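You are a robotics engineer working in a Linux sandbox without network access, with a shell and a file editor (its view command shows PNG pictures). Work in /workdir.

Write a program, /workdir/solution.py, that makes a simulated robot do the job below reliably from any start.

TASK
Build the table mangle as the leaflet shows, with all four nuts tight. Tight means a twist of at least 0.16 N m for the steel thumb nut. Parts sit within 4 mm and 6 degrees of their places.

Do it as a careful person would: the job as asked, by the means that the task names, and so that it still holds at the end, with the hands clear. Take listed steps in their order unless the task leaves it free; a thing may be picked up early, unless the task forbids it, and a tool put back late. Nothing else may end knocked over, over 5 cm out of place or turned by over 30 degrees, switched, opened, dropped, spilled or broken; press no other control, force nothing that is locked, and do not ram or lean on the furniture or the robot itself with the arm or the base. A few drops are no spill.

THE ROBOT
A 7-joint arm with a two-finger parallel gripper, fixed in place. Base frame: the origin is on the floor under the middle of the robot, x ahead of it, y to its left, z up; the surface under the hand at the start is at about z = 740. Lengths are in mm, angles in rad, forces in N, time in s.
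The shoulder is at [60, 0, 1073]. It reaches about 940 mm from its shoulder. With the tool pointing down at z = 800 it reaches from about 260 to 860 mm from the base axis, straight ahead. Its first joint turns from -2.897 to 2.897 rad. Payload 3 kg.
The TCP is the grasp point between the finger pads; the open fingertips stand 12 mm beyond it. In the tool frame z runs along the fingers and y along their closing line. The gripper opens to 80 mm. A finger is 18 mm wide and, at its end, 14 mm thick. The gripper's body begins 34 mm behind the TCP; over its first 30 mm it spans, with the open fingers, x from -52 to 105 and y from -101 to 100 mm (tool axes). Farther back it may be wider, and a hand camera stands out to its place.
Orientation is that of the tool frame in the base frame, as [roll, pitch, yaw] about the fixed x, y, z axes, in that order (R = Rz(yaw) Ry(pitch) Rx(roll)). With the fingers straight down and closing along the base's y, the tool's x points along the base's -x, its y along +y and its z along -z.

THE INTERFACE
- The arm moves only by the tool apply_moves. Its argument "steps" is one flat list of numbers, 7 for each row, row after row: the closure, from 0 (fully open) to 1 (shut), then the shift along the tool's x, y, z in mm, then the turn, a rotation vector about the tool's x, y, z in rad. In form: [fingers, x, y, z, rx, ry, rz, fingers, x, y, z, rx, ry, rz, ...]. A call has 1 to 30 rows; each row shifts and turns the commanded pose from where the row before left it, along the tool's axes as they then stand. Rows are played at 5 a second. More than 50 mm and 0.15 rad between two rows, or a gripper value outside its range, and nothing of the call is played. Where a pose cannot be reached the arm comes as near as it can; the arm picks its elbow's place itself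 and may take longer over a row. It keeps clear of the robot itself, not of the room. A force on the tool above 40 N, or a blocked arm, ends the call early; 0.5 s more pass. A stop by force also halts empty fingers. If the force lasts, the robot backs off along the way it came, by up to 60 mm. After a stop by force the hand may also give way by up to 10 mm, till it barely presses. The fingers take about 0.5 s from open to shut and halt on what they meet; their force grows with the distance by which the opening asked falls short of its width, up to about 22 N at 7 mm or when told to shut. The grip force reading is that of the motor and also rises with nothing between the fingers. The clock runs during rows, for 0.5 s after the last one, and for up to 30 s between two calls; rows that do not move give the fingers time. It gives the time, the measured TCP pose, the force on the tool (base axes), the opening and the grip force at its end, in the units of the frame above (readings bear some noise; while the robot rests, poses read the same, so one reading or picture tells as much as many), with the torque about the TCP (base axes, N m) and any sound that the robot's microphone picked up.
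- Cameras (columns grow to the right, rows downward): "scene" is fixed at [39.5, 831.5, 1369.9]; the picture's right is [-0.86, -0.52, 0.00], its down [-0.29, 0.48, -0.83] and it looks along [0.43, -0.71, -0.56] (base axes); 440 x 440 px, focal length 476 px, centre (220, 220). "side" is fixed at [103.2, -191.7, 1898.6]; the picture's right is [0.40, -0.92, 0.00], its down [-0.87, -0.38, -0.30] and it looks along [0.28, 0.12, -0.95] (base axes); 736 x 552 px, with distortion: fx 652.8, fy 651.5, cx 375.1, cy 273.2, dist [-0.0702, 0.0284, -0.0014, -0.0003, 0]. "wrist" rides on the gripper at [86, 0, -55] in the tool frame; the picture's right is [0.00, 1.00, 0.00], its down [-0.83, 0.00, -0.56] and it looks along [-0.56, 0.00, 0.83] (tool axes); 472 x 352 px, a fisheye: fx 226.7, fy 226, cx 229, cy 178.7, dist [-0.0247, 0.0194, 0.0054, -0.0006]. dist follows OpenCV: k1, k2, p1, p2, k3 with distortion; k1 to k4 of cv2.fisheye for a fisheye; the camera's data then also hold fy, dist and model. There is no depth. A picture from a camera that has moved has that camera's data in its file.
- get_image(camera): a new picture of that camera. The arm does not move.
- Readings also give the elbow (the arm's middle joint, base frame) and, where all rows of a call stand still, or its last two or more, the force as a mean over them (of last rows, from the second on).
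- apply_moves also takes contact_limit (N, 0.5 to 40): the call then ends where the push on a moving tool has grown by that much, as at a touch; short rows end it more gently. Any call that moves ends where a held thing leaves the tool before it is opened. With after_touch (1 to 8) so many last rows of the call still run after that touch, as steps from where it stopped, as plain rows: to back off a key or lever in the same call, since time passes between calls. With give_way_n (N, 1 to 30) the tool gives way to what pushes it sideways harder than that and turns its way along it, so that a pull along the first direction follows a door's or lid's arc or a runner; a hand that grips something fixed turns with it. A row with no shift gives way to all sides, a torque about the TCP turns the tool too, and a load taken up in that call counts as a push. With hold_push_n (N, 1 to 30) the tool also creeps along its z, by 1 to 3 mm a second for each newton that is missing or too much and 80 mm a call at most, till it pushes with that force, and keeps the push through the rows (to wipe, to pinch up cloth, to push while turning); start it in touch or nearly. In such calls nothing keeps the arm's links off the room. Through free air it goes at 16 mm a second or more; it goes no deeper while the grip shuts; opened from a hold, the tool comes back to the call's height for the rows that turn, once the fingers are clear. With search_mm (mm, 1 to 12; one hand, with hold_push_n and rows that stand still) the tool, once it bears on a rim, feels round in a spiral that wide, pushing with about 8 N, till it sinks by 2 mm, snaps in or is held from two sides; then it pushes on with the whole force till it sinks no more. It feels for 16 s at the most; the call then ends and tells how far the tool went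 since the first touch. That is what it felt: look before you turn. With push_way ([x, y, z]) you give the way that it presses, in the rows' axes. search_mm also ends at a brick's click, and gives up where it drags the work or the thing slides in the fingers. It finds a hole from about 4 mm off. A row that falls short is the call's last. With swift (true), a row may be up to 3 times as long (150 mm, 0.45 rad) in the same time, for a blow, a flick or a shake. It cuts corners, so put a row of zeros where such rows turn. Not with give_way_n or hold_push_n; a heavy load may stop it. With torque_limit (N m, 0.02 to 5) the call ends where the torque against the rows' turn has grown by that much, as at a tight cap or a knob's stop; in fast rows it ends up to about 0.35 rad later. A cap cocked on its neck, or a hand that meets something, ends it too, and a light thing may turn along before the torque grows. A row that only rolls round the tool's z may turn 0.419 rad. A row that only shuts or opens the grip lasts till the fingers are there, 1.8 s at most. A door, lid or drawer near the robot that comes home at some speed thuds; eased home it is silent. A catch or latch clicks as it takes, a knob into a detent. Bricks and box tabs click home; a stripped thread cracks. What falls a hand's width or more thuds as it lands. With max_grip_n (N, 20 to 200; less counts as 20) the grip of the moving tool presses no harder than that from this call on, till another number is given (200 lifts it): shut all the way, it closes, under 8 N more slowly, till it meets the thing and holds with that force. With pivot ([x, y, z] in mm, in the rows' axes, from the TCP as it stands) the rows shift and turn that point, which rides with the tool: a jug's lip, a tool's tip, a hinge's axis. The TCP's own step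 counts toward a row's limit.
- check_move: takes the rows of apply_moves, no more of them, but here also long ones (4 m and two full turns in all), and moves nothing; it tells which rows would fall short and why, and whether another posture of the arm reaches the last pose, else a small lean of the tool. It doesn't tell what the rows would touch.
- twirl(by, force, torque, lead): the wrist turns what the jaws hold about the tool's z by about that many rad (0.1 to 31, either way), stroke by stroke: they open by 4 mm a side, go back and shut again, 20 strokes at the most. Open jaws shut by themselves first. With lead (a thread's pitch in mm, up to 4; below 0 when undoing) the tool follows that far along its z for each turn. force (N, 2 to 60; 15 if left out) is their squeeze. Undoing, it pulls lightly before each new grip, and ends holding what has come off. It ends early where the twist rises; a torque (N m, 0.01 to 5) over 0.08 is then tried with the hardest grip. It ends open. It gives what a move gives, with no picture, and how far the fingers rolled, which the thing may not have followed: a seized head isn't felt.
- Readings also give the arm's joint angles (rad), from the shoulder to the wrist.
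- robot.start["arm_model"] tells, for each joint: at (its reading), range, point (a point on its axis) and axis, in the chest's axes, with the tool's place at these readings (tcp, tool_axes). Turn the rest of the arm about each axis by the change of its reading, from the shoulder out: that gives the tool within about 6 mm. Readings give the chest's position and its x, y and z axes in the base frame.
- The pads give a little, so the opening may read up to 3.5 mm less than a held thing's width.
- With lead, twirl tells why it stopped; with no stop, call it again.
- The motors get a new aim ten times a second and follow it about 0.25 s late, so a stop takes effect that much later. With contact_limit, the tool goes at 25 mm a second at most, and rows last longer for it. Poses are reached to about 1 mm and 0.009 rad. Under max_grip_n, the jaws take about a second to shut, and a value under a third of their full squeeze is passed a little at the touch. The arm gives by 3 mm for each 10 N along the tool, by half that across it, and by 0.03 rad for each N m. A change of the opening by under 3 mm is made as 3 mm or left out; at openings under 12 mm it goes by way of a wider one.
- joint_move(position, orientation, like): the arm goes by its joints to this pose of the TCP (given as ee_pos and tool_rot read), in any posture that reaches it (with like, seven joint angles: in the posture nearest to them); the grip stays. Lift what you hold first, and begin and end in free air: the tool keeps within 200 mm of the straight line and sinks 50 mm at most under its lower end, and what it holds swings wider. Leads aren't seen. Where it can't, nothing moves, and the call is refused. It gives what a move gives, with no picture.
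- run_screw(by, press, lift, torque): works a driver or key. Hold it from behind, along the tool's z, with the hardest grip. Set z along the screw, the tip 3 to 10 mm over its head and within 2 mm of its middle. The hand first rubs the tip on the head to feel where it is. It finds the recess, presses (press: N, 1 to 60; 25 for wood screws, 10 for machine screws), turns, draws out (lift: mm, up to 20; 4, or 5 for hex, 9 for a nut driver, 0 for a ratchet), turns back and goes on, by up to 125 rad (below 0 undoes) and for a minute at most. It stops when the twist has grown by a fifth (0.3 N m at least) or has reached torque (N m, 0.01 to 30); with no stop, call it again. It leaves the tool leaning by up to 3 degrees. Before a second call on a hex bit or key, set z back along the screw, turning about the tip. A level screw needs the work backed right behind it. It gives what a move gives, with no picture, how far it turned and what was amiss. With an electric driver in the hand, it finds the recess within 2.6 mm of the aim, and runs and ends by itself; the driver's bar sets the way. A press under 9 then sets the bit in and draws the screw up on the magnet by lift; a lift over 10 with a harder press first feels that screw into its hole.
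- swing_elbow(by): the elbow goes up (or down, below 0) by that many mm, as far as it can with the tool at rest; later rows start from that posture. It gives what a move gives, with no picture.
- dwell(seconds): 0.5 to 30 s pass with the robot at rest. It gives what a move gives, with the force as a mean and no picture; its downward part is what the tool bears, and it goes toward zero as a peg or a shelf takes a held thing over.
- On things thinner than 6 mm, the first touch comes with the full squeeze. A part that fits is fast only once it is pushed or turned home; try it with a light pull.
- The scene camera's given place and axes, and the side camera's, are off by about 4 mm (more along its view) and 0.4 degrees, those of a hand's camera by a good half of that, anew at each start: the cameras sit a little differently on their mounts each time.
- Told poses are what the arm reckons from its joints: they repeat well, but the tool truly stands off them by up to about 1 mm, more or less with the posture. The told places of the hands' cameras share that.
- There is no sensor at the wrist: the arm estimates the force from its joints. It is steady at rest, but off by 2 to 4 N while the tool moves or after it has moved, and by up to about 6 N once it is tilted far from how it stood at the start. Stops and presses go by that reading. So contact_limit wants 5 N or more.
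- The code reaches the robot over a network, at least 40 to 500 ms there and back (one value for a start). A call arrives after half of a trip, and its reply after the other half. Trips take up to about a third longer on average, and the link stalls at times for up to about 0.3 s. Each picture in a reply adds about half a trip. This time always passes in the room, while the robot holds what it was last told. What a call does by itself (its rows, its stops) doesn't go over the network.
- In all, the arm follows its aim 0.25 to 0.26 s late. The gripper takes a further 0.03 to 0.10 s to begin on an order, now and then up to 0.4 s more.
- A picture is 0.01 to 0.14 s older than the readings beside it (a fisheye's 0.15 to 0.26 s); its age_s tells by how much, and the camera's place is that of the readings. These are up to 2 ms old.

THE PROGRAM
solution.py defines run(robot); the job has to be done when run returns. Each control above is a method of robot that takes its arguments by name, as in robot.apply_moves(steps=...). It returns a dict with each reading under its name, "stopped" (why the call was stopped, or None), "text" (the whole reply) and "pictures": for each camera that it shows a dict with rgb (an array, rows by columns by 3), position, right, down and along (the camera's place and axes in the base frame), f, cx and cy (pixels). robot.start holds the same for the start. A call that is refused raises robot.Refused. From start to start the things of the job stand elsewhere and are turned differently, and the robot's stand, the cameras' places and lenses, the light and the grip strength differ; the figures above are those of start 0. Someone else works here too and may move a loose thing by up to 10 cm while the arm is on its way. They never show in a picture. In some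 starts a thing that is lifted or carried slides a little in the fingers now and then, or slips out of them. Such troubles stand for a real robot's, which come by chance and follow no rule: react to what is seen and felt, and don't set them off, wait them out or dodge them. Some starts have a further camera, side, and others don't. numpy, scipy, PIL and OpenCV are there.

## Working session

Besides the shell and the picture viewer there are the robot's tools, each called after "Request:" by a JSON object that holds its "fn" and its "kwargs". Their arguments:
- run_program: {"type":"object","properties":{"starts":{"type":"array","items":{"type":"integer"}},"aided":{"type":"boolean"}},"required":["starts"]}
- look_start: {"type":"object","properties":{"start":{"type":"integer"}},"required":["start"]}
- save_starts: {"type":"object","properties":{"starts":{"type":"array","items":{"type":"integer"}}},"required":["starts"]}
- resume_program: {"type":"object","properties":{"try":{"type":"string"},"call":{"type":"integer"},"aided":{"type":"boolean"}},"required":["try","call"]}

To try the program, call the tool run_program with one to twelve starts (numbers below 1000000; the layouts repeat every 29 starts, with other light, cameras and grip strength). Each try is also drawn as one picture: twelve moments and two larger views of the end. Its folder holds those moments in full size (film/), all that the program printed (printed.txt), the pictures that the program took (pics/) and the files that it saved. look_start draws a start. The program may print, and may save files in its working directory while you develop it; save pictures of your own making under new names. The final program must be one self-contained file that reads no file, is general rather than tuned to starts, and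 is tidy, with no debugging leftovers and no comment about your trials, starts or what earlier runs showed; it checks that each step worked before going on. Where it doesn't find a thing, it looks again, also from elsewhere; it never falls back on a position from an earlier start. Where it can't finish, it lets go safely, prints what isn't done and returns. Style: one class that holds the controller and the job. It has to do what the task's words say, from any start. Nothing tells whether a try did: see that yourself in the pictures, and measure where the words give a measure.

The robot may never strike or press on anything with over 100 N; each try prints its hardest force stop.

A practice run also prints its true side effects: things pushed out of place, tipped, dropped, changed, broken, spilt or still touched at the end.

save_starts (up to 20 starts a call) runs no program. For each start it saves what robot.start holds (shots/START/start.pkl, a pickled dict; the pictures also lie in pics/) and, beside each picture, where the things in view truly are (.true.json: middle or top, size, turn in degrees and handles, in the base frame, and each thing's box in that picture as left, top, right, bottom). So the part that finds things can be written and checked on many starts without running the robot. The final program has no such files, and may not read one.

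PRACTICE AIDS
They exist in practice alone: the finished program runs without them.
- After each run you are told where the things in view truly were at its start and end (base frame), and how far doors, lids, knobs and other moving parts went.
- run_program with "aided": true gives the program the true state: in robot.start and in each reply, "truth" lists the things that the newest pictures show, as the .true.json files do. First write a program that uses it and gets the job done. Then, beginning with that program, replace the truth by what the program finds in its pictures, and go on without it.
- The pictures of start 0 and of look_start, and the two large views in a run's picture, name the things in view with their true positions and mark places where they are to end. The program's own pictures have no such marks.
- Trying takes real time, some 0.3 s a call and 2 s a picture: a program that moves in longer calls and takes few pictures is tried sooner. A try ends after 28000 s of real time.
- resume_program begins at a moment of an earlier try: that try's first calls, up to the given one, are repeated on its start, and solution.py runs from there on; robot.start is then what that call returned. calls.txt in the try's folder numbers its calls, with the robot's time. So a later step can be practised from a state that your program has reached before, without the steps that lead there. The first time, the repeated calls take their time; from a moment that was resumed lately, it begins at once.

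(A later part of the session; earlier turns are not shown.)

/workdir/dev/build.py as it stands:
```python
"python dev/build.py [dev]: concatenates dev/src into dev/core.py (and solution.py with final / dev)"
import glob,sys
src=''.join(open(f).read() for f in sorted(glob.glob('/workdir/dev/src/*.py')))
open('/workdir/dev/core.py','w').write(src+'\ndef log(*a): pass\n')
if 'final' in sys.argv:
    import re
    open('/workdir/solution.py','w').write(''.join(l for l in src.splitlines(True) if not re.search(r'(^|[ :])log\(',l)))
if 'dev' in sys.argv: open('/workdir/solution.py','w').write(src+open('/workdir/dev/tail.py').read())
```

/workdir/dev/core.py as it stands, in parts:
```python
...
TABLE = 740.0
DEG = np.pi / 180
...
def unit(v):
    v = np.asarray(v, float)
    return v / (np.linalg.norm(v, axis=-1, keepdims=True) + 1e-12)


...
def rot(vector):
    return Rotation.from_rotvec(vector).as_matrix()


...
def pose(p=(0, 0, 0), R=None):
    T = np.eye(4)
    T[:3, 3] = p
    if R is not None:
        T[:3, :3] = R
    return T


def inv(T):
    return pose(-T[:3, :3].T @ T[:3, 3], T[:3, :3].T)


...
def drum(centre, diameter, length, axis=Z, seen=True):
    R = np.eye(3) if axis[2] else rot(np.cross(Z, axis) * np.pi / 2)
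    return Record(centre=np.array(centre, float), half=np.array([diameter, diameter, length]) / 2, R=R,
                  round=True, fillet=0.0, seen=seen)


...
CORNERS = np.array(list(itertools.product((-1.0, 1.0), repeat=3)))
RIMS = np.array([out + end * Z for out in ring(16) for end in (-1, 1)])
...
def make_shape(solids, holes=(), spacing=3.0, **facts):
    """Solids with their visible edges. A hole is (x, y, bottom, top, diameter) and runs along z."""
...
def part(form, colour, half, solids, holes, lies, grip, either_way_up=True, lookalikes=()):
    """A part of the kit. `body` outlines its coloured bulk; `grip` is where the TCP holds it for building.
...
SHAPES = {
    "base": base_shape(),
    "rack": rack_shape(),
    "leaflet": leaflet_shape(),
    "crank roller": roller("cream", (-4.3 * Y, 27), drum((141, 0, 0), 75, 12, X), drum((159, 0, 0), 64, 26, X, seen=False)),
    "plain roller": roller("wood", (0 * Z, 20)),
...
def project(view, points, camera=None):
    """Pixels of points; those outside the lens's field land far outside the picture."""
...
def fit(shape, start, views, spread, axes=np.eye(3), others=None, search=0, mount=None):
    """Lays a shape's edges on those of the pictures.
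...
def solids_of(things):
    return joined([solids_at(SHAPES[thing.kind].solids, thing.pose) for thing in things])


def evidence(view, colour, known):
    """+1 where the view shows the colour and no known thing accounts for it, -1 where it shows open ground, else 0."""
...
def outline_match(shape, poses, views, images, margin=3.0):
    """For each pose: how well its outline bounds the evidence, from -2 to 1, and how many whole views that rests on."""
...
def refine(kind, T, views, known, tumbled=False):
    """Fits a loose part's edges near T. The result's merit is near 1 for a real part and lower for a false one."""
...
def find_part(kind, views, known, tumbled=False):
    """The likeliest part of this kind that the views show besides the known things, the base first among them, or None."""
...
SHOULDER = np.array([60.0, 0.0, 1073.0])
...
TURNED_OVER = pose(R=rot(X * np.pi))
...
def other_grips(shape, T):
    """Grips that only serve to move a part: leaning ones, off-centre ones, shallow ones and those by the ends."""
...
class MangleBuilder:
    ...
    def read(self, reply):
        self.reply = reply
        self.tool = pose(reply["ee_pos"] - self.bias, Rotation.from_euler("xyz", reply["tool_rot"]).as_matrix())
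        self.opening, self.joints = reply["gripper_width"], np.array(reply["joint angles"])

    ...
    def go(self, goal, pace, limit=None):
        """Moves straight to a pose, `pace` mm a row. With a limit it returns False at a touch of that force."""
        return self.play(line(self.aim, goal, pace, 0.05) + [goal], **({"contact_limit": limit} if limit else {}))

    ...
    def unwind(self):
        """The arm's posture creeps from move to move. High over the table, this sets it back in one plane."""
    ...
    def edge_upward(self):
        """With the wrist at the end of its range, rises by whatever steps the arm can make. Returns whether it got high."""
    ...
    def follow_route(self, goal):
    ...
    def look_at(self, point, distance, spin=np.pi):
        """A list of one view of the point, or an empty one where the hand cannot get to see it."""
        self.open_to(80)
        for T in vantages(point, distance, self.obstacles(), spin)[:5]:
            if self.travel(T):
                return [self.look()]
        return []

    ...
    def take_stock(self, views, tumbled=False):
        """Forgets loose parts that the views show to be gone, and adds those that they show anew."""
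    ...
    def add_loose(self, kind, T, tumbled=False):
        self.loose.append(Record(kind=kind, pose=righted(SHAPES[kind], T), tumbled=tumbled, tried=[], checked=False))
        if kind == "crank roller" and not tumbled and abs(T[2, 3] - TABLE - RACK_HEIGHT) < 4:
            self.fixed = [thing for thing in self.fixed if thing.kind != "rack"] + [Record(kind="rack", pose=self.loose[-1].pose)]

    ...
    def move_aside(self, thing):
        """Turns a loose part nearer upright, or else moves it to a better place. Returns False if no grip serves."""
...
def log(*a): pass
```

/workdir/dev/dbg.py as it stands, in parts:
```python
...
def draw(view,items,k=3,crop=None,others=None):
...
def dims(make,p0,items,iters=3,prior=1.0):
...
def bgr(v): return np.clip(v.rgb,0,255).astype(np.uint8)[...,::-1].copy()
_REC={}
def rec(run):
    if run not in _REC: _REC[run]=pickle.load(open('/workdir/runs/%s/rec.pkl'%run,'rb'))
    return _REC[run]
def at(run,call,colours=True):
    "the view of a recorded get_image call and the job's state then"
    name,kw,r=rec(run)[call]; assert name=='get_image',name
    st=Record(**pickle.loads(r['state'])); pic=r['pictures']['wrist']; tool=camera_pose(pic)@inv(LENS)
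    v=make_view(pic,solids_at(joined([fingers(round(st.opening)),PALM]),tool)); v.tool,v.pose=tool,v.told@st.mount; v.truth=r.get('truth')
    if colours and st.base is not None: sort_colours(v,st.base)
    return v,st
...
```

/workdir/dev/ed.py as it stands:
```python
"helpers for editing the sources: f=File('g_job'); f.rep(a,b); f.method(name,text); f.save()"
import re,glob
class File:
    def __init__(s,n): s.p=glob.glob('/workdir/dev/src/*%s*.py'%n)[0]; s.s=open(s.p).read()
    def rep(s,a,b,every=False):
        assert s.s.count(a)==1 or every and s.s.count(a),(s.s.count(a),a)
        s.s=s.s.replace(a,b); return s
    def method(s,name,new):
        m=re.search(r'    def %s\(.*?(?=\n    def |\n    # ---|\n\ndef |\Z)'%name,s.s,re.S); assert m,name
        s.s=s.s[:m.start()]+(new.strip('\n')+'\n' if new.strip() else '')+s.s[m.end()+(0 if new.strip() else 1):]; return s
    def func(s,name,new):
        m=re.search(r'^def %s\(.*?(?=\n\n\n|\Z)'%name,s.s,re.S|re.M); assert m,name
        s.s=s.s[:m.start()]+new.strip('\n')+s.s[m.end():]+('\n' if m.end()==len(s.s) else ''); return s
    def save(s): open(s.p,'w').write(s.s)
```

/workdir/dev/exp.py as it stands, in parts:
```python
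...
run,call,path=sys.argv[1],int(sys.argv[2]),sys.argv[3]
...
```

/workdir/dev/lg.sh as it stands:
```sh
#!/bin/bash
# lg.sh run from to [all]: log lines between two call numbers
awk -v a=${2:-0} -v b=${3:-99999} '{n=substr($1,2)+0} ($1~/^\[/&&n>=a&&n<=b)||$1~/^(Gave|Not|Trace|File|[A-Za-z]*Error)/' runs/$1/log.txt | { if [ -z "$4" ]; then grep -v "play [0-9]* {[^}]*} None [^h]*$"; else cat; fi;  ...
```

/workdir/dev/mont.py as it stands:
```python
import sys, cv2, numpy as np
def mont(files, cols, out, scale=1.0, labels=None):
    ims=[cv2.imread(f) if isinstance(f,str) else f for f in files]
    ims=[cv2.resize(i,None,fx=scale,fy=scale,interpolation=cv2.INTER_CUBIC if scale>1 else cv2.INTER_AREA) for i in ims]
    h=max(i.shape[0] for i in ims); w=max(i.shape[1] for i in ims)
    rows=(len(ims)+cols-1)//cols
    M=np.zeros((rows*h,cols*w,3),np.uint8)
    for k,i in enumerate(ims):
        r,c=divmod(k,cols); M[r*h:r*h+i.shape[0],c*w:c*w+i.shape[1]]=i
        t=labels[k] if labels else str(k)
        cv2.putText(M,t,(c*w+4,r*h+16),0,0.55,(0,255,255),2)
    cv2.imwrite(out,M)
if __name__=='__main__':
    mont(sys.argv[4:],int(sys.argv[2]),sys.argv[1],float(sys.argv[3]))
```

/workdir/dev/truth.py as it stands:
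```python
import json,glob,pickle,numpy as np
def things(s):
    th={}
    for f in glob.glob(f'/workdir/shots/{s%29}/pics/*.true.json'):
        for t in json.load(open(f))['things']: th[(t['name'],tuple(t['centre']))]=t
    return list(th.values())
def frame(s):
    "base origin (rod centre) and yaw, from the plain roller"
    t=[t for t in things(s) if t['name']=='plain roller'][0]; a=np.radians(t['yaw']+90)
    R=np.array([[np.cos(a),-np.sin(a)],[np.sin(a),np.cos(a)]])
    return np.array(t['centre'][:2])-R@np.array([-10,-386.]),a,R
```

```bash
cd /workdir; cat > /tmp/e2.py <<'E'
import sys; sys.path.insert(0,'/workdir/dev')
from ed import File
f=File('g_job')
f.rep('''        return self.follow_route(goal) or not self.held and self.unwind() and self.follow_route(goal)''','''        return self.follow_route(goal) or self.unwind() and self.follow_route(goal)''')
f.rep('''        if np.abs(self.joints[[2, 4]]).max() < 0.25 or not (self.follow_route(home) or self.edge_upward()):
            return False
''','''        wound = np.abs(self.joints[[2, 4]]).max() > (2.0 if self.held else 0.25)
        if not wound or not (self.follow_route(home) or self.edge_upward()):
            return False
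''')
f.rep('''            if goal is None:
                return False
            self.go(goal, 10)
        return True
''','''            if goal is None:
                break
            self.go(goal, 10)
        return self.aim[2, 3] > 990
''')
f.save()
E
python /tmp/e2.py; cat > dev/x_a.py <<'E'
def experiment(j):
    sh=SHAPES['thumb nut']; sh.either_way_up=False
    nuts=[t for t in j.loose if t.kind=='thumb nut']
    thing=min(nuts,key=lambda t:abs(np.linalg.norm((t.pose[:3,3]-SHOULDER)[:2])-480))
    thing.pose=thing.pose@TURNED_OVER; n=len(j.loose)
    ways=ways_to_lay
    for k in range(2):
        j.lost=[]; rest=[]
        def spy(*a):
            r=ways(*a); rest[:]=r[:1]; return r
        globals()['ways_to_lay']=spy
        h={}
        lg=j.let_go
        def let_go(gap=None): h['T']=j.tool@j.held.pose; lg(gap)
        j.let_go=let_go
        log('moved',j.move_aside(thing)); j.let_go=lg
        T=h['T']; p=T[:3,3]*(1,1,0)+TABLE*Z; log('laid',T[:3,3],T[:3,2])
        views=[]
        for spin in (180,270,90,360): views+=j.look_at(p,260,spin*DEG)
        for spin in (180,270,90,360): views+=j.look_at(p,150,spin*DEG)
        j.loose=[t for t in j.loose if np.linalg.norm(t.pose[:2,3]-p[:2])>15]
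        j.take_stock(views,True)
        if k==0:
            ax=unit(T[:3,2]*(1,1,0)); x=np.cross(Z,ax); P=pose(p+12.85*Z,np.c_[x,np.cross(ax,x),ax])
            r=refine('thumb nut',P,views,j.fixed+j.loose[:n-1],False); log('refined',r.merit,r.score,r.pose[:3,3],r.pose[:3,2])
            j.loose=j.loose[:n-1]; j.add_loose('thumb nut',r.pose); thing=j.loose[-1]
E
grep -n "STEP 0" runs/024_start331/log.txt; python dev/exp.py 024_start331 49 dev/x_a.py
```

```text
45:[54] STEP 0 black bearing clock 68.4
```

```bash
cd /workdir; python dev/exp.py 024_start331 54 dev/x_a.py
```

```text
(no output)
```

Request:
{"fn": "resume_program", "kwargs": {"try": "024_start331", "call": 54, "aided": true}}

```text
start 331: the program ran to its end; ended at 76 s after 7 calls; force stops 0; side effects: none; picture: runs/028_start331/film.png
truly, at the start (base frame, mm): black bearing middle [525.0, 327.0, 752.0], turned -119.0 degrees; black bearing middle [598.0, 603.0, 752.0], turned -67.0 degrees; cream bearing middle [549.0, 522.0, 760.0], turned 82.0 degrees; cream bearing middle [349.0, 465.0, 760.0], turned -6.0 degrees; pressure pad middle [675.0, 293.0, 747.0], turned 168.0 degrees; pressure pad middle [668.0, 169.0, 747.0], turned -44.0 degrees; brass bridge middle [337.0, 357.0, 745.0], turned 171.0 degrees; brass bridge middle [690.0, 377.0, 745.0], turned -116.0 degrees; red buffer middle [340.0, 555.0, 749.0], turned -109.0 degrees; red buffer middle [513.0, 392.0, 749.0], turned 84.0 degrees; red buffer middle [484.0, 585.0, 749.0], turned 31.0 degrees; red buffer middle [675.0, 457.0, 749.0], turned 12.0 degrees; crank roller middle [556.0, -176.0, 784.0], turned -90.0 degrees; plain roller middle [534.0, -286.0, 784.0], turned -90.0 degrees; drip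 pan middle [363.0, 210.0, 749.0], turned 96.0 degrees; feed board middle [377.0, 57.0, 747.0], turned 180.0 degrees
truly, at the end (base frame, mm): black bearing middle [525.0, 327.0, 752.0], turned -119.0 degrees; black bearing middle [598.0, 603.0, 752.0], turned -67.0 degrees; cream bearing middle [549.0, 522.0, 760.0], turned 82.0 degrees; cream bearing middle [349.0, 465.0, 760.0], turned -6.0 degrees; pressure pad middle [675.0, 293.0, 747.0], turned 168.0 degrees; pressure pad middle [668.0, 169.0, 747.0], turned -44.0 degrees; brass bridge middle [337.0, 357.0, 745.0], turned 171.0 degrees; brass bridge middle [690.0, 377.0, 745.0], turned -116.0 degrees; red buffer middle [340.0, 555.0, 749.0], turned -109.0 degrees; red buffer middle [513.0, 392.0, 749.0], turned 84.0 degrees; red buffer middle [484.0, 585.0, 749.0], turned 31.0 degrees; red buffer middle [675.0, 457.0, 749.0], turned 12.0 degrees; crank roller middle [556.0, -176.0, 784.0], turned -90.0 degrees; plain roller middle [534.0, -286.0, 784.0], turned -90.0 degrees; drip pan middle [363.0, 210.0, 749.0], turned 96.0 degrees; feed board middle [377.0, 57.0, 747.0], turned 180.0 degrees
calls | 7 | real 8 cpu 3 | Traceback (most recent call last):
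```

```bash
cd /workdir; cat runs/028_start331/log.txt | cut -c1-200
```

```text
[2] TAKE thumb nut [-171.9 -388.1    8.4] w 25.7 40 lean 27 cost 4.5
[3] play 3 {} None [418.  -66.7 981.7] [0. 0. 0.] 40.0 [1.7, -1.0, -0.6]
[5] play 11 {} None [ 347.3 -290.   809.8] [ 2.1  0.4 -0.5] 40.0 [1.1, 0.4, 2.2]
[7] gone thumb nut [-1.] [1.]
[7] found thumb nut 0.91 False [ 372.5 -289.1  748.2] [0. 0. 1.]
[7] hover -0.66 0.50 [0.6 0.5 0.1]
Traceback (most recent call last):
  File "solution.py", line 1864, in run
    try: restore(rec.job); experiment(rec.job)
                           ~~~~~~~~~~^^^^^^^^^
  File "solution.py", line 1897, in experiment
    log('moved',j.move_aside(thing)); j.let_go=lg
                ~~~~~~~~~~~~^^^^^^^
  File "solution.py", line 1515, in move_aside
    elif self.take(thing, grip):
         ~~~~~~~~~^^^^^^^^^^^^^
  File "solution.py", line 1406, in take
    raise Setback(f"the {thing.kind} is not where it was")
<run_path>.Setback: the thumb nut is not where it was
```

```bash
cd /workdir; cat > dev/x_a.py <<'E'
def experiment(j):
    sh=SHAPES['thumb nut']
    nuts=[t for t in j.loose if t.kind=='thumb nut']
    thing=min(nuts,key=lambda t:abs(np.linalg.norm((t.pose[:3,3]-SHOULDER)[:2])-480))
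    n=len(j.loose); real=refine; j.take_stock=lambda *a,**k:None
    for k in range(2):
        j.lost=[]
        globals()['turns_to_upright']=lambda s,T: 0 if -T[2,2]>.75 else 1 if T[2,2]<.75 else 2
        globals()['onward_grips']=lambda s,T: other_grips(s,T)[:60]
        if k: globals()['refine']=lambda kind,T,*a: Record(pose=T,merit=1,score=1)
        h={}; lg=j.let_go
        def let_go(gap=None): h['T']=j.tool@j.held.pose; lg(gap)
        j.let_go=let_go
        log('moved',j.move_aside(thing)); j.let_go=lg
        T=h['T']; p=T[:3,3]*(1,1,0)+TABLE*Z; log('laid',T[:3,3],T[:3,2])
        views=[]; j.loose=j.loose[:n-1]
        for spin in (180,270,90,360): views+=j.look_at(p,260,spin*DEG)
        for spin in (180,270,90,360): views+=j.look_at(p,150,spin*DEG)
        if k==0:
            ax=unit(T[:3,2]*(1,1,0)); x=np.cross(Z,ax); P=pose(p+12.85*Z,np.c_[x,np.cross(ax,x),ax])
            r=real('thumb nut',P,views,j.fixed+j.loose,False); log('refined',r.merit,r.score,r.pose[:3,3],r.pose[:3,2])
            j.loose.append(Record(kind='thumb nut',pose=r.pose,tumbled=False,tried=[],checked=False)); thing=j.loose[-1]
E
python dev/exp.py 024_start331 54 dev/x_a.py
```

```text
(no output)
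```

Request:
{"fn": "resume_program", "kwargs": {"try": "024_start331", "call": 54}}

```text
start 331: the program ran to its end; ended at 273 s after 154 calls; force stops 0; side effects: none; picture: runs/029_start331/film.png
truly, at the start (base frame, mm): black bearing middle [525.0, 327.0, 752.0], turned -119.0 degrees; black bearing middle [598.0, 603.0, 752.0], turned -67.0 degrees; cream bearing middle [549.0, 522.0, 760.0], turned 82.0 degrees; cream bearing middle [349.0, 465.0, 760.0], turned -6.0 degrees; pressure pad middle [675.0, 293.0, 747.0], turned 168.0 degrees; pressure pad middle [668.0, 169.0, 747.0], turned -44.0 degrees; brass bridge middle [337.0, 357.0, 745.0], turned 171.0 degrees; brass bridge middle [690.0, 377.0, 745.0], turned -116.0 degrees; red buffer middle [340.0, 555.0, 749.0], turned -109.0 degrees; red buffer middle [513.0, 392.0, 749.0], turned 84.0 degrees; red buffer middle [484.0, 585.0, 749.0], turned 31.0 degrees; red buffer middle [675.0, 457.0, 749.0], turned 12.0 degrees; crank roller middle [556.0, -176.0, 784.0], turned -90.0 degrees; plain roller middle [534.0, -286.0, 784.0], turned -90.0 degrees; drip pan middle [363.0, 210.0, 749.0], turned 96.0 degrees; feed board middle [377.0, 57.0, 747.0], turned 180.0 degrees
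truly, at the end (base frame, mm): black bearing middle [525.0, 327.0, 752.0], turned -119.0 degrees; black bearing middle [598.0, 603.0, 752.0], turned -67.0 degrees; cream bearing middle [549.0, 522.0, 760.0], turned 82.0 degrees; cream bearing middle [349.0, 465.0, 760.0], turned -6.0 degrees; pressure pad middle [675.0, 293.0, 747.0], turned 168.0 degrees; pressure pad middle [668.0, 169.0, 747.0], turned -44.0 degrees; brass bridge middle [337.0, 357.0, 745.0], turned 171.0 degrees; brass bridge middle [690.0, 377.0, 745.0], turned -116.0 degrees; red buffer middle [340.0, 555.0, 749.0], turned -109.0 degrees; red buffer middle [513.0, 392.0, 749.0], turned 84.0 degrees; red buffer middle [484.0, 585.0, 749.0], turned 31.0 degrees; red buffer middle [675.0, 457.0, 749.0], turned 12.0 degrees; crank roller middle [556.0, -176.0, 784.0], turned -90.0 degrees; plain roller middle [534.0, -286.0, 784.0], turned -90.0 degrees; drip pan middle [363.0, 210.0, 749.0], turned 96.0 degrees; feed board middle [377.0, 57.0, 747.0], turned 180.0 degrees
calls | 154 | real 153 cpu 19
```

```bash
cd /workdir; dev/lg.sh 029_start331 | cut -c1-140; cat > dev/t61.py <<'E'
from dbg import *
import re
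run='029_start331'; L=rec(run); ims=[]
txt=open('/workdir/runs/%s/log.txt'%run).read()
for m in re.finditer(r'\[(\d+)\] laid \[(.*?)\]',txt):
    P=np.array(m.group(2).split(),float); P[2]=750
    idx=[i for i,(n,k,r) in enumerate(L) if n=='get_image' and i>int(m.group(1))][:8]; print(idx)
    for c in idx:
        v,st=at(run,c,False); p=project(v,P).astype(int); x,y=np.clip(p-40,0,(392,272))
        ims.append(cv2.resize(bgr(v)[y:y+80,x:x+80],None,fx=5,fy=5,interpolation=cv2.INTER_CUBIC))
ims+=[0*ims[0]]*(-len(ims)%4)
cv2.imwrite('/workdir/view/a.png',np.vstack([np.hstack(ims[i:i+4]) for i in range(0,len(ims),4)]))
E
python dev/t61.py
```

```text
[2] TAKE thumb nut [-171.9 -388.1 8.4] w 25.7 40 lean 27 cost 4.5
[7] hover 0.92 0.61 [1.3 0.7 -0. ]
[14] would fall short
[16] LAY thumb nut [-190. -240. 13.5] [0.5 -0.8 0.3]
[21] moved True
[21] laid [353.7 -142.1 753.4] [0. 0.9 0.3]
[23] would fall short
[24] would fall short
[25] edge 27.946693369699847 True [0.8 0.7 -0.4 2.5 2.2 -0.5 -3.3]
[27] edge 30.0 True [0.8 0.6 -0.4 2.5 2.2 -0.6 -3.4]
[32] edge 30.0 True [1. 0.6 -0.6 2.5 2.4 -0.6 -3.6]
[37] edge 30.0 True [1.1 0.6 -0.7 2.6 2.4 -0.6 -3.6]
[42] edge 30.0 True [1.3 0.5 -0.9 2.6 2.4 -0.6 -3.6]
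[47] edge 30.0 True [1.5 0.5 -1.1 2.6 2.4 -0.6 -3.6]
[52] edge 30.0 True [1.7 0.6 -1.3 2.7 2.5 -0.6 -3.6]
[57] edge 30.0 True [1.8 0.6 -1.4 2.7 2.5 -0.6 -3.6]
[64] edge 30.0 True [1.9 0.7 -1.6 2.7 2.5 -0.6 -3.6]
[71] edge 30.0 True [2. 0.7 -1.6 2.7 2.5 -0.6 -3.6]
[76] edge 30.0 True [2. 0.7 -1.7 2.6 2.5 -0.6 -3.7]
[78] unwound [-0.2 -0.2 -0.1 2.3 -0. 1. 0. ] [-0.2 -0.1 -0. ] None
[106] refined 0.5051999522055052 0.6589104650998775 [352.9 -137.9 752.6] [-0. 1. 0.]
[106] TAKE thumb nut [-191.1 -236.3 13. ] w 16.0 30 lean 0 cost 0.3
[111] hover 1.00 1.00 [0. 0. 0.]
[118] LAY thumb nut [-190. -240. 13.2] [0. 1. 0.]
[122] moved True
[122] laid [354. -141.1 752.9] [-0. 1. 0.]
[140] unwound [-0.4 -0.2 -0. 2.3 -0. 1. 0. ] [-0. -0. -0.2] None
[81, 84, 87, 92, 95, 98, 101, 106]
[126, 129, 132, 137, 143, 146, 149, 154]
```

View /workdir/view/a.png

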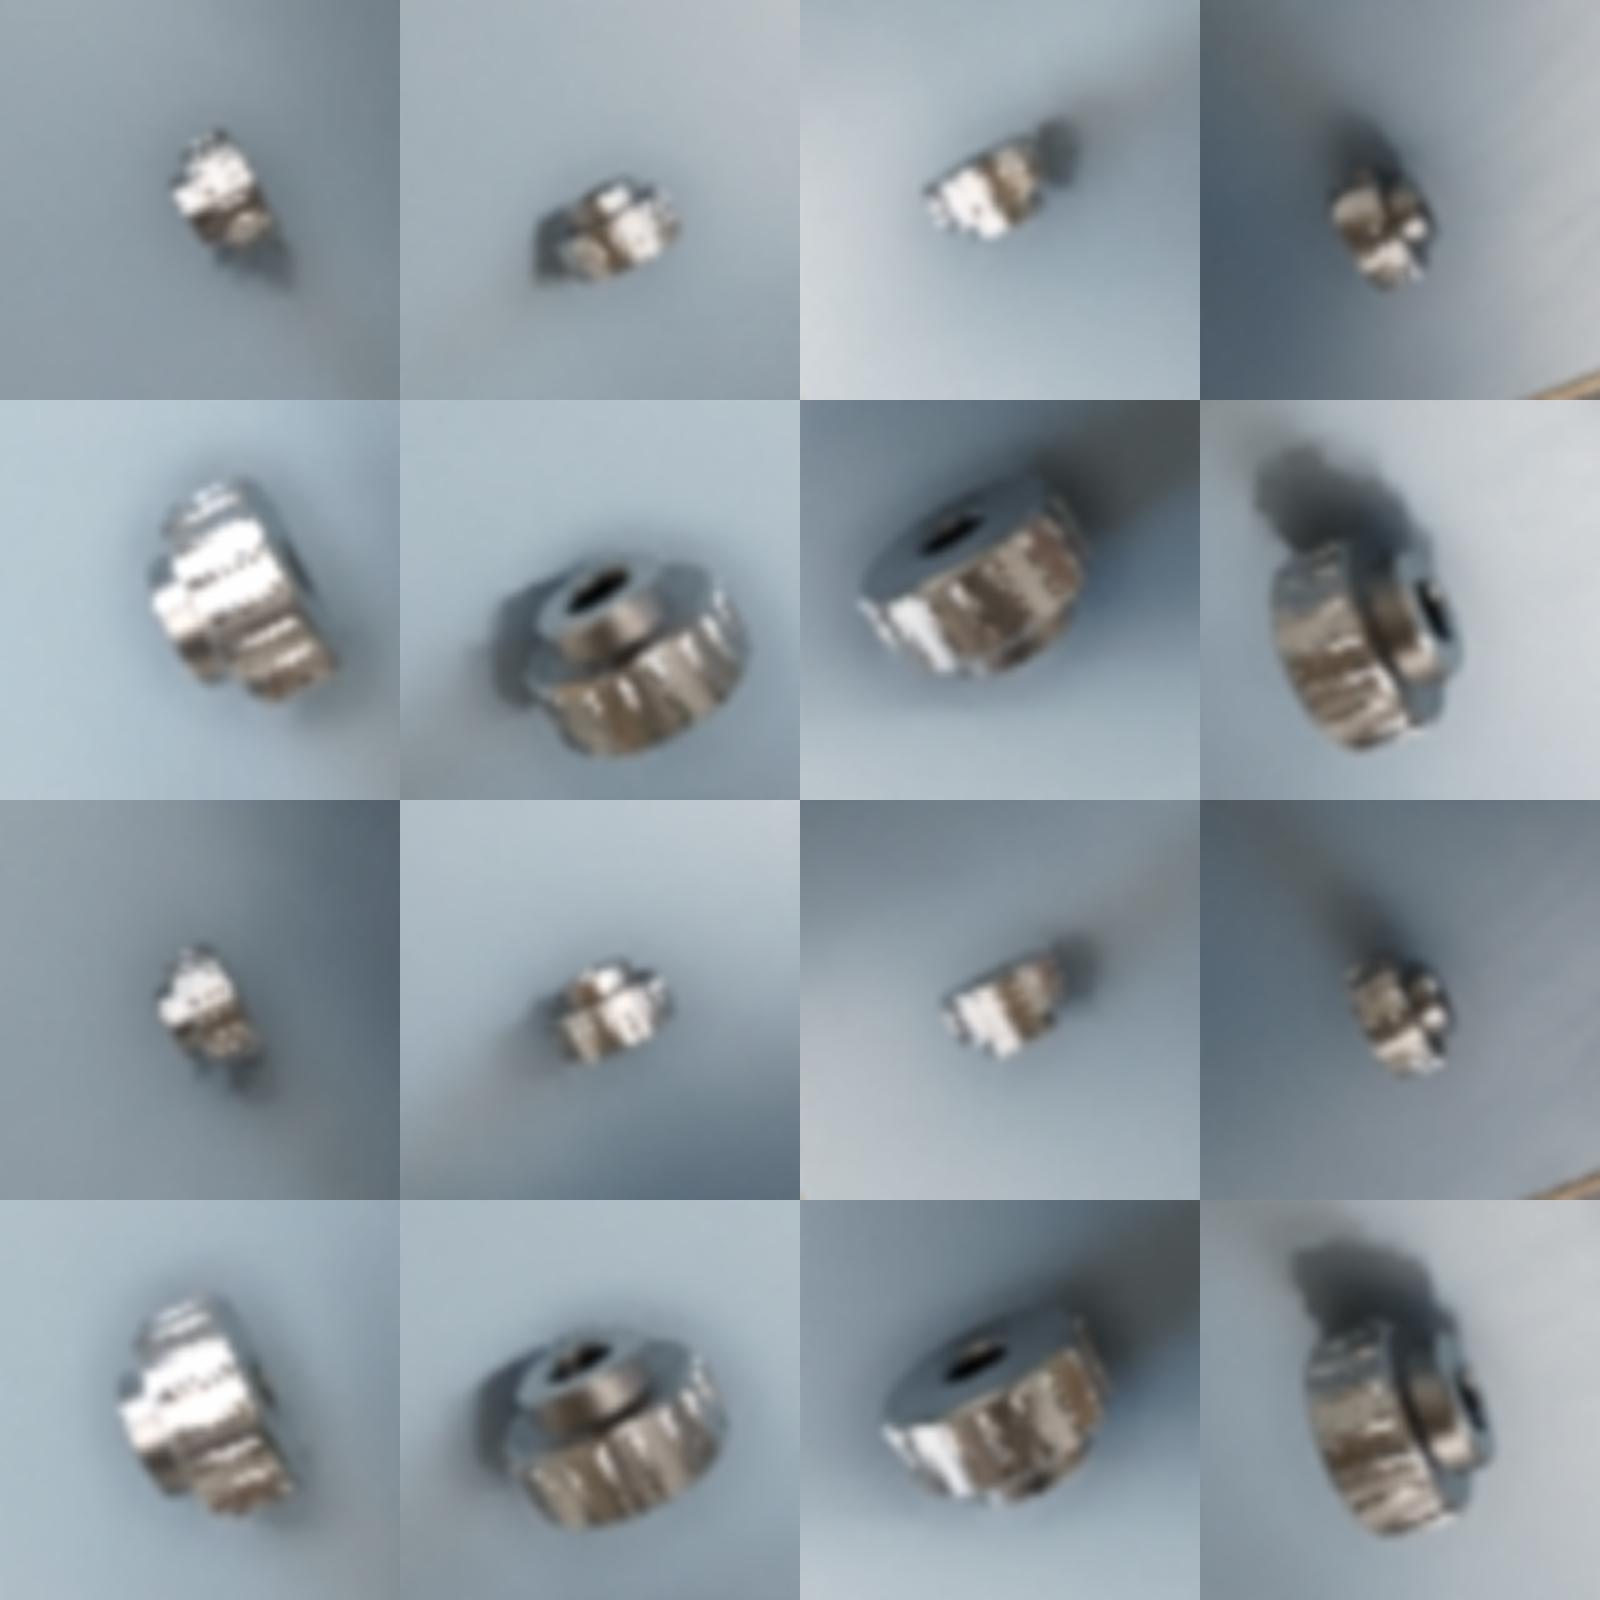

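```bash
cd /workdir; cat > dev/t62.py <<'E'
from dbg import *
run='029_start331'
def nut(p):
    d,h,hub,hd,bore=p; top=h/2
    return make_shape([drum((0,0,hub/2),d,h-hub),drum((0,0,hub/2-top),hd,hub)],[(0,0,-top,top,bore)],2.0)
items=[]
for idx,P in (([81,84,87,92,95,98,101,106],(352.9,-137.9,752.85)),([126,129,132,137,143,146,149,154],(354,-141,752.85))):
    V=[at(run,c,False)[0] for c in idx]
    best=None
    for s in (1,-1):
      for a in np.arange(-.3,.31,.1):
        r=fit(nut((25.7,16,5,16,7.4)),pose(P,rot(Z*a)@rot(X*s*np.pi/2)),V,(3,3,.5,0,0,.1),search=5)
        if best is None or r.score>best.score: best=r
      print(s,best.score,best.pose[:3,3],best.pose[:3,2])
    items.append([V,best.pose,np.array((2,2,1,.05,.05,.05)),None])
p=dims(nut,np.array((25.7,16,5,16,7.4)),items,4)
ims=[draw(v,[(nut(p),items[0][1])],5,80) for v in items[0][0]]
cv2.imwrite('/workdir/view/a.png',np.vstack([np.hstack(ims[i:i+4]) for i in range(0,len(ims),4)]))
E
python dev/t62.py
```

```text
1 0.41800335710550457 [ 356.58 -136.6   752.75] [-0.08 -1.    0.  ]
-1 0.6085615629189194 [ 352.73 -137.86  752.66] [-0.05  1.    0.  ]
1 0.4447299142012094 [ 354.59 -139.87  752.7 ] [-0.02 -1.    0.  ]
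-1 0.6053653844719364 [ 354.18 -141.29  752.56] [0.01 1.   0.  ]
[25.67 15.65  4.83 16.15  7.52] score 0.606
[25.66 15.46  4.74 16.31  7.45] score 0.633
[25.66 15.37  4.7  16.44  7.43] score 0.643
[25.68 15.31  4.67 16.55  7.42] score 0.645
```

View /workdir/view/a.png

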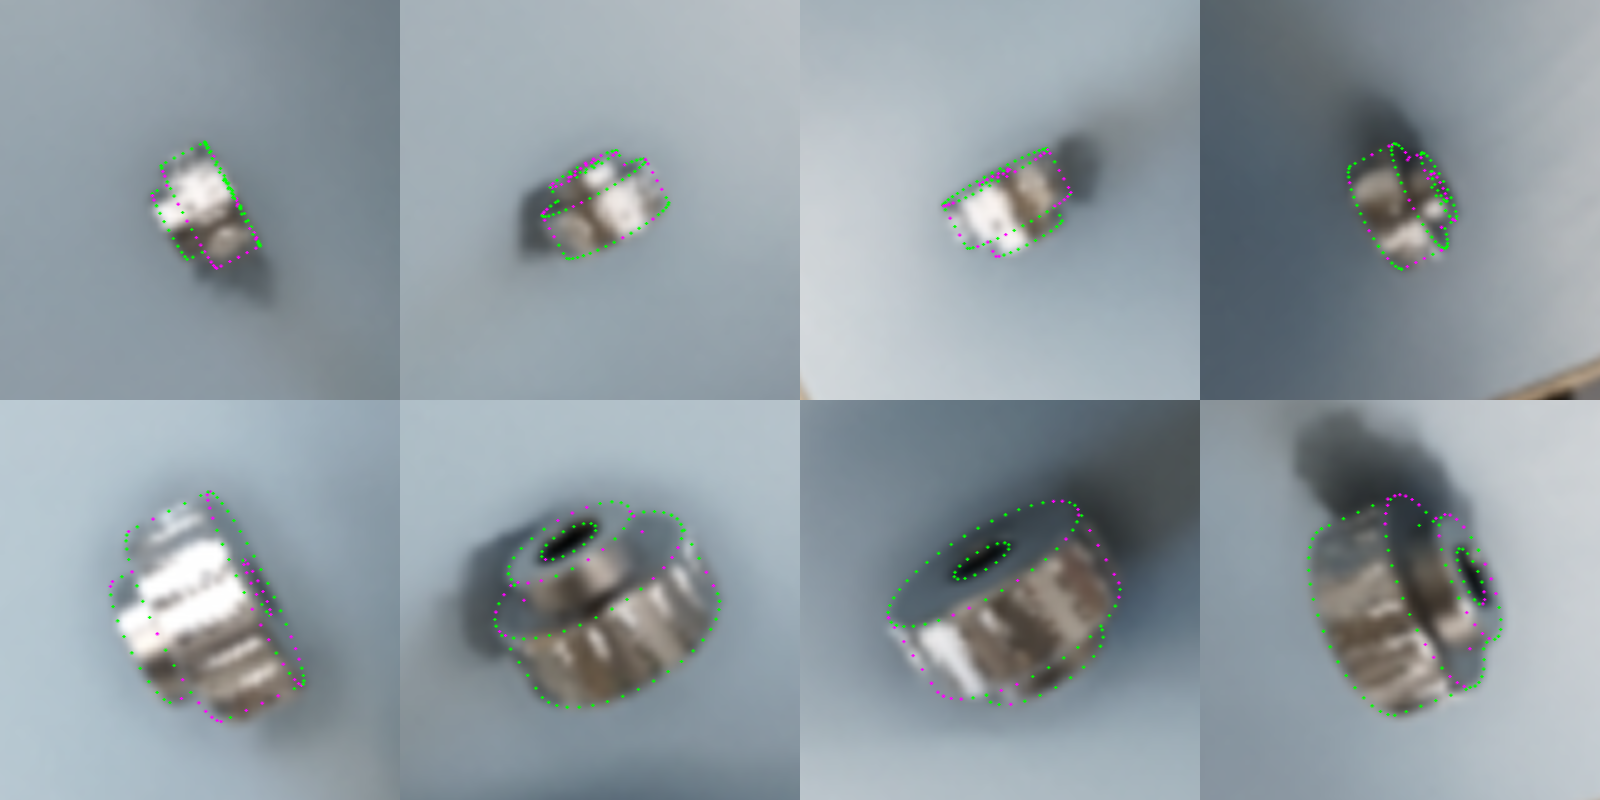

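```bash
cd /workdir; cat > /tmp/e3.py <<'E'
import sys; sys.path.insert(0,'/workdir/dev')
from ed import File
f=File('b_models')
f.rep('''    body = {"collar": RIMS, "roller": RIMS[:, ::-1]}.get(form, CORNERS) * half
    if colour == "steel":  # steel flanks and rims only mirror the table
        body = body[body[:, 2] > 0] - (form == "pan") * np.sign(body[body[:, 2] > 0]) * (2.5, 2.5, 0)
''','''    body = {"collar": RIMS, "roller": RIMS[:, ::-1]}.get(form, CORNERS) * half
    if form == "collar":
        body = RIMS * solids[0].half + solids[0].centre
    elif form == "pan":  # its flanks and rim only mirror the table
        body = CORNERS[CORNERS[:, 2] > 0] * np.subtract(half, (2.5, 2.5, 0))
''')
f.rep('''    body = {"collar": RIMS, "roller": RIMS[:, ::-1]}.get(form, CORNERS) * half
''','''    body = (RIMS[:, ::-1] if form == "roller" else CORNERS) * half
''')
f.func('collar','''
def collar(colour, diameter, height, hub, bore, grip):
    radius, top = diameter / 2, height / 2
    solids = [drum((0, 0, hub / 2), diameter, height - hub)] + [drum((0, 0, hub / 2 - top), 16.3, hub)] * (hub > 0)
    return part("collar", colour, (radius, radius, top), solids, [(0, 0, -top, top, bore)],
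                [(0 * Z, top), (90 * X, radius)], Z * (grip - top), not hub, [180] * (hub > 0))
''')
f.save()
f=File('d_detect')
f.rep('''    for view, image in zip(views, images):
        which = np.flatnonzero(''','''    if shape is SHAPES["thumb nut"]:  # only what faces up differs from the table that it mirrors
        body[..., 2] = np.maximum(body[..., 2], (poses[:, 2, 3] + np.outer(poses[:, 2, 2], shape.body[:, 2]).max(1))[:, None])
    for view, image in zip(views, images):
        which = np.flatnonzero(''')
f.save()
E
python /tmp/e3.py; cat > dev/t63.py <<'E'
from dbg import *
import re,dbg
sh=SHAPES['thumb nut']
for run,sets in (('029_start331',([81,84],[81,84,87],[81,84,87,92],[126,129],[129,132],[132,137],[95],[98],[101],[106],[111])),):
    for idx in sets:
        V=[at(run,c) for c in idx]; st=V[0][1]; V=[v for v,_ in V]
        known=[t for t in st.fixed+st.loose if np.linalg.norm(t.pose[:2,3]-(353,-140))>15]
        t0=time.time(); R=[find_part('thumb nut',V,known,a) for a in (False,True)]
        print(idx,*['%.2f %.2f %s %s'%(r.merit,r.score,r.pose[:3,3],r.pose[:3,2]) if r else None for r in R],'%.1fs'%(time.time()-t0),sep=' | ')
for run in sorted(os.path.basename(p) for p in glob.glob('/workdir/runs/024_*')):
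    txt=open('/workdir/runs/%s/log.txt'%run).read().split('\n'); out=[]
    for l in txt:
        if 'TAKE' in l: kind='nut' in l
        m=re.match(r'\[(\d+)\] hover (\S+) (\S+)',l)
        if m and kind and float(m.group(3))>.4:
            v,st=at(run,int(m.group(1))); nut=min([t for t in st.loose if t.kind=='thumb nut'],key=lambda t:np.linalg.norm((inv(v.tool)@t.pose)[:2,3]))
            o=solids_of([t for t in st.fixed+st.loose if t is not nut]); sp=(3,3,.5,0,0,.2)
            a=fit(sh,nut.pose,[v],sp,others=o,search=5); b=fit(sh,a.pose@sh.lookalikes[0],[v],sp,others=o)
            out.append('%s>%.2f/%.2f(%.0f)'%(m.group(3),a.score,b.score,a.count*(a.score-.35)+2-b.count*(b.score-.35)))
    print(run[-3:],*out); dbg._REC.clear()
E
python dev/t63.py
```

```text
[81, 84] | None | None | 5.4s
[81, 84, 87] | 0.80 0.60 [ 353.18 -137.75  752.76] [-0.06  1.    0.  ] | None | 5.4s
[81, 84, 87, 92] | None | 0.84 0.62 [ 353.25 -137.83  750.56] [-0.06  1.    0.01] | 6.6s
[126, 129] | None | None | 4.4s
[129, 132] | None | None | 2.9s
[132, 137] | 0.92 0.62 [ 354.83 -141.14  752.83] [-0.04  1.    0.  ] | None | 2.4s
[95] | None | None | 2.4s
[98] | None | None | 3.0s
[101] | None | None | 0.7s
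[106] | None | None | 0.7s
[111] | None | None | 2.5s
320 0.59>0.60/0.27(23) 0.58>0.57/0.25(24) 0.66>0.66/0.30(25) 0.68>0.68/0.26(28) 0.55>0.55/0.26(22)
321 0.74>0.75/0.24(36) 0.63>0.62/0.26(26) 0.71>0.71/0.41(19) 0.62>0.62/0.20(31) 0.63>0.59/0.27(24) 0.65>0.65/0.26(28) 0.60>0.61/0.33(21) 0.59>0.59/0.23(26)
323 0.70>0.70/0.26(31) 0.66>0.66/0.23(31) 0.66>0.65/0.23(31) 0.62>0.62/0.37(17) 0.65>0.65/0.22(31)
324 0.69>0.69/0.23(33) 0.63>0.63/0.25(27) 0.67>0.67/0.22(32) 0.66>0.67/0.22(32) 0.75>0.75/0.25(35)
326 0.70>0.70/0.24(33) 0.69>0.69/0.23(32) 0.54>0.53/0.22(23) 0.63>0.63/0.25(27) 0.63>0.63/0.26(26)
327 0.64>0.64/0.22(31) 0.57>0.58/0.22(27) 0.58>0.58/0.23(26) 0.67>0.67/0.23(32) 0.54>0.54/0.50(1) 0.65>0.65/0.25(28)
328 0.66>0.66/0.31(24) 0.61>0.61/0.21(29) 0.61>0.61/0.21(29) 0.57>0.57/0.23(25) 0.63>0.63/0.22(29)
331 0.61>0.61/0.23(28) 0.64>0.64/0.22(31) 0.54>0.55/0.21(26) 0.65>0.65/0.40(16) 0.62>0.62/0.22(29)
333 0.58>0.59/0.22(27) 0.53>0.53/0.24(22) 0.55>0.55/0.21(26) 0.70>0.70/0.36(22) 0.65>0.65/0.20(32)
336 0.69>0.69/0.26(30)
342 0.56>0.55/0.29(19) 0.76>0.76/0.44(18) 0.66>0.66/0.26(29) 0.69>0.69/0.27(29) 0.75>0.75/0.24(35) 0.71>0.72/0.31(29) 0.62>0.62/0.25(27)
345 0.66>0.66/0.23(31) 0.67>0.66/0.28(27) 0.77>0.77/0.47(15) 0.62>0.62/0.23(28) 0.73>0.73/0.35(25) 0.58>0.58/0.23(26)
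```

```bash
cd /workdir; cat > dev/t64.py <<'E'
from dbg import *
sh=SHAPES['thumb nut']; run='029_start331'; ims=[]
for idx,P,a in (([81,84,87,92,95,98,101,106],(352.73,-137.86,752.85),.05),([126,129,132,137,143,146,149,154],(354.2,-141.3,752.85),0)):
    T=pose(P,rot(Z*a)@rot(-X*np.pi/2))
    for c in idx:
        v,st=at(run,c); known=[t for t in st.fixed+st.loose if np.linalg.norm(t.pose[:2,3]-(353,-140))>15]
        e=evidence(v,'steel',known); r=refine('thumb nut',T,[v],known)
        print(c,'merit %.2f score %.2f n %d'%(r.merit,r.score,r.count),outline_match(sh,T[None],[v],[e]))
        p=project(v,np.array(P)).astype(int); x,y=np.clip(p-40,0,(392,272))
        im=bgr(v); im[e>0]=im[e>0]*.6+np.array((0,0,100))
        ims.append(cv2.resize(im[y:y+80,x:x+80],None,fx=4,fy=4,interpolation=cv2.INTER_NEAREST))
cv2.imwrite('/workdir/view/a.png',np.vstack([np.hstack(ims[i:i+4]) for i in range(0,len(ims),4)]))
E
python dev/t64.py
```

```text
81 merit 0.69 score 0.57 n 41 (array([0.6]), array([0.92]))
84 merit 0.76 score 0.67 n 51 (array([0.53]), array([0.86]))
87 merit 0.58 score 0.67 n 49 (array([0.12]), array([0.99]))
92 merit 0.68 score 0.56 n 52 (array([0.57]), array([0.97]))
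95 merit 0.69 score 0.55 n 62 (array([0.43]), array([0.98]))
98 merit 0.66 score 0.64 n 64 (array([0.27]), array([1.]))
101 merit 0.69 score 0.67 n 64 (array([0.23]), array([0.98]))
106 merit 0.56 score 0.68 n 62 (array([0.12]), array([0.93]))
126 merit 0.67 score 0.65 n 48 (array([0.73]), array([0.95]))
129 merit 0.47 score 0.56 n 51 (array([0.58]), array([0.92]))
132 merit 0.85 score 0.68 n 52 (array([0.57]), array([0.99]))
137 merit 0.68 score 0.63 n 48 (array([0.77]), array([1.]))
143 merit 0.66 score 0.57 n 62 (array([0.53]), array([0.96]))
146 merit 0.68 score 0.68 n 64 (array([0.28]), array([1.]))
149 merit 0.57 score 0.65 n 63 (array([0.14]), array([0.99]))
154 merit 0.47 score 0.71 n 61 (array([-0.19]), array([1.]))
```

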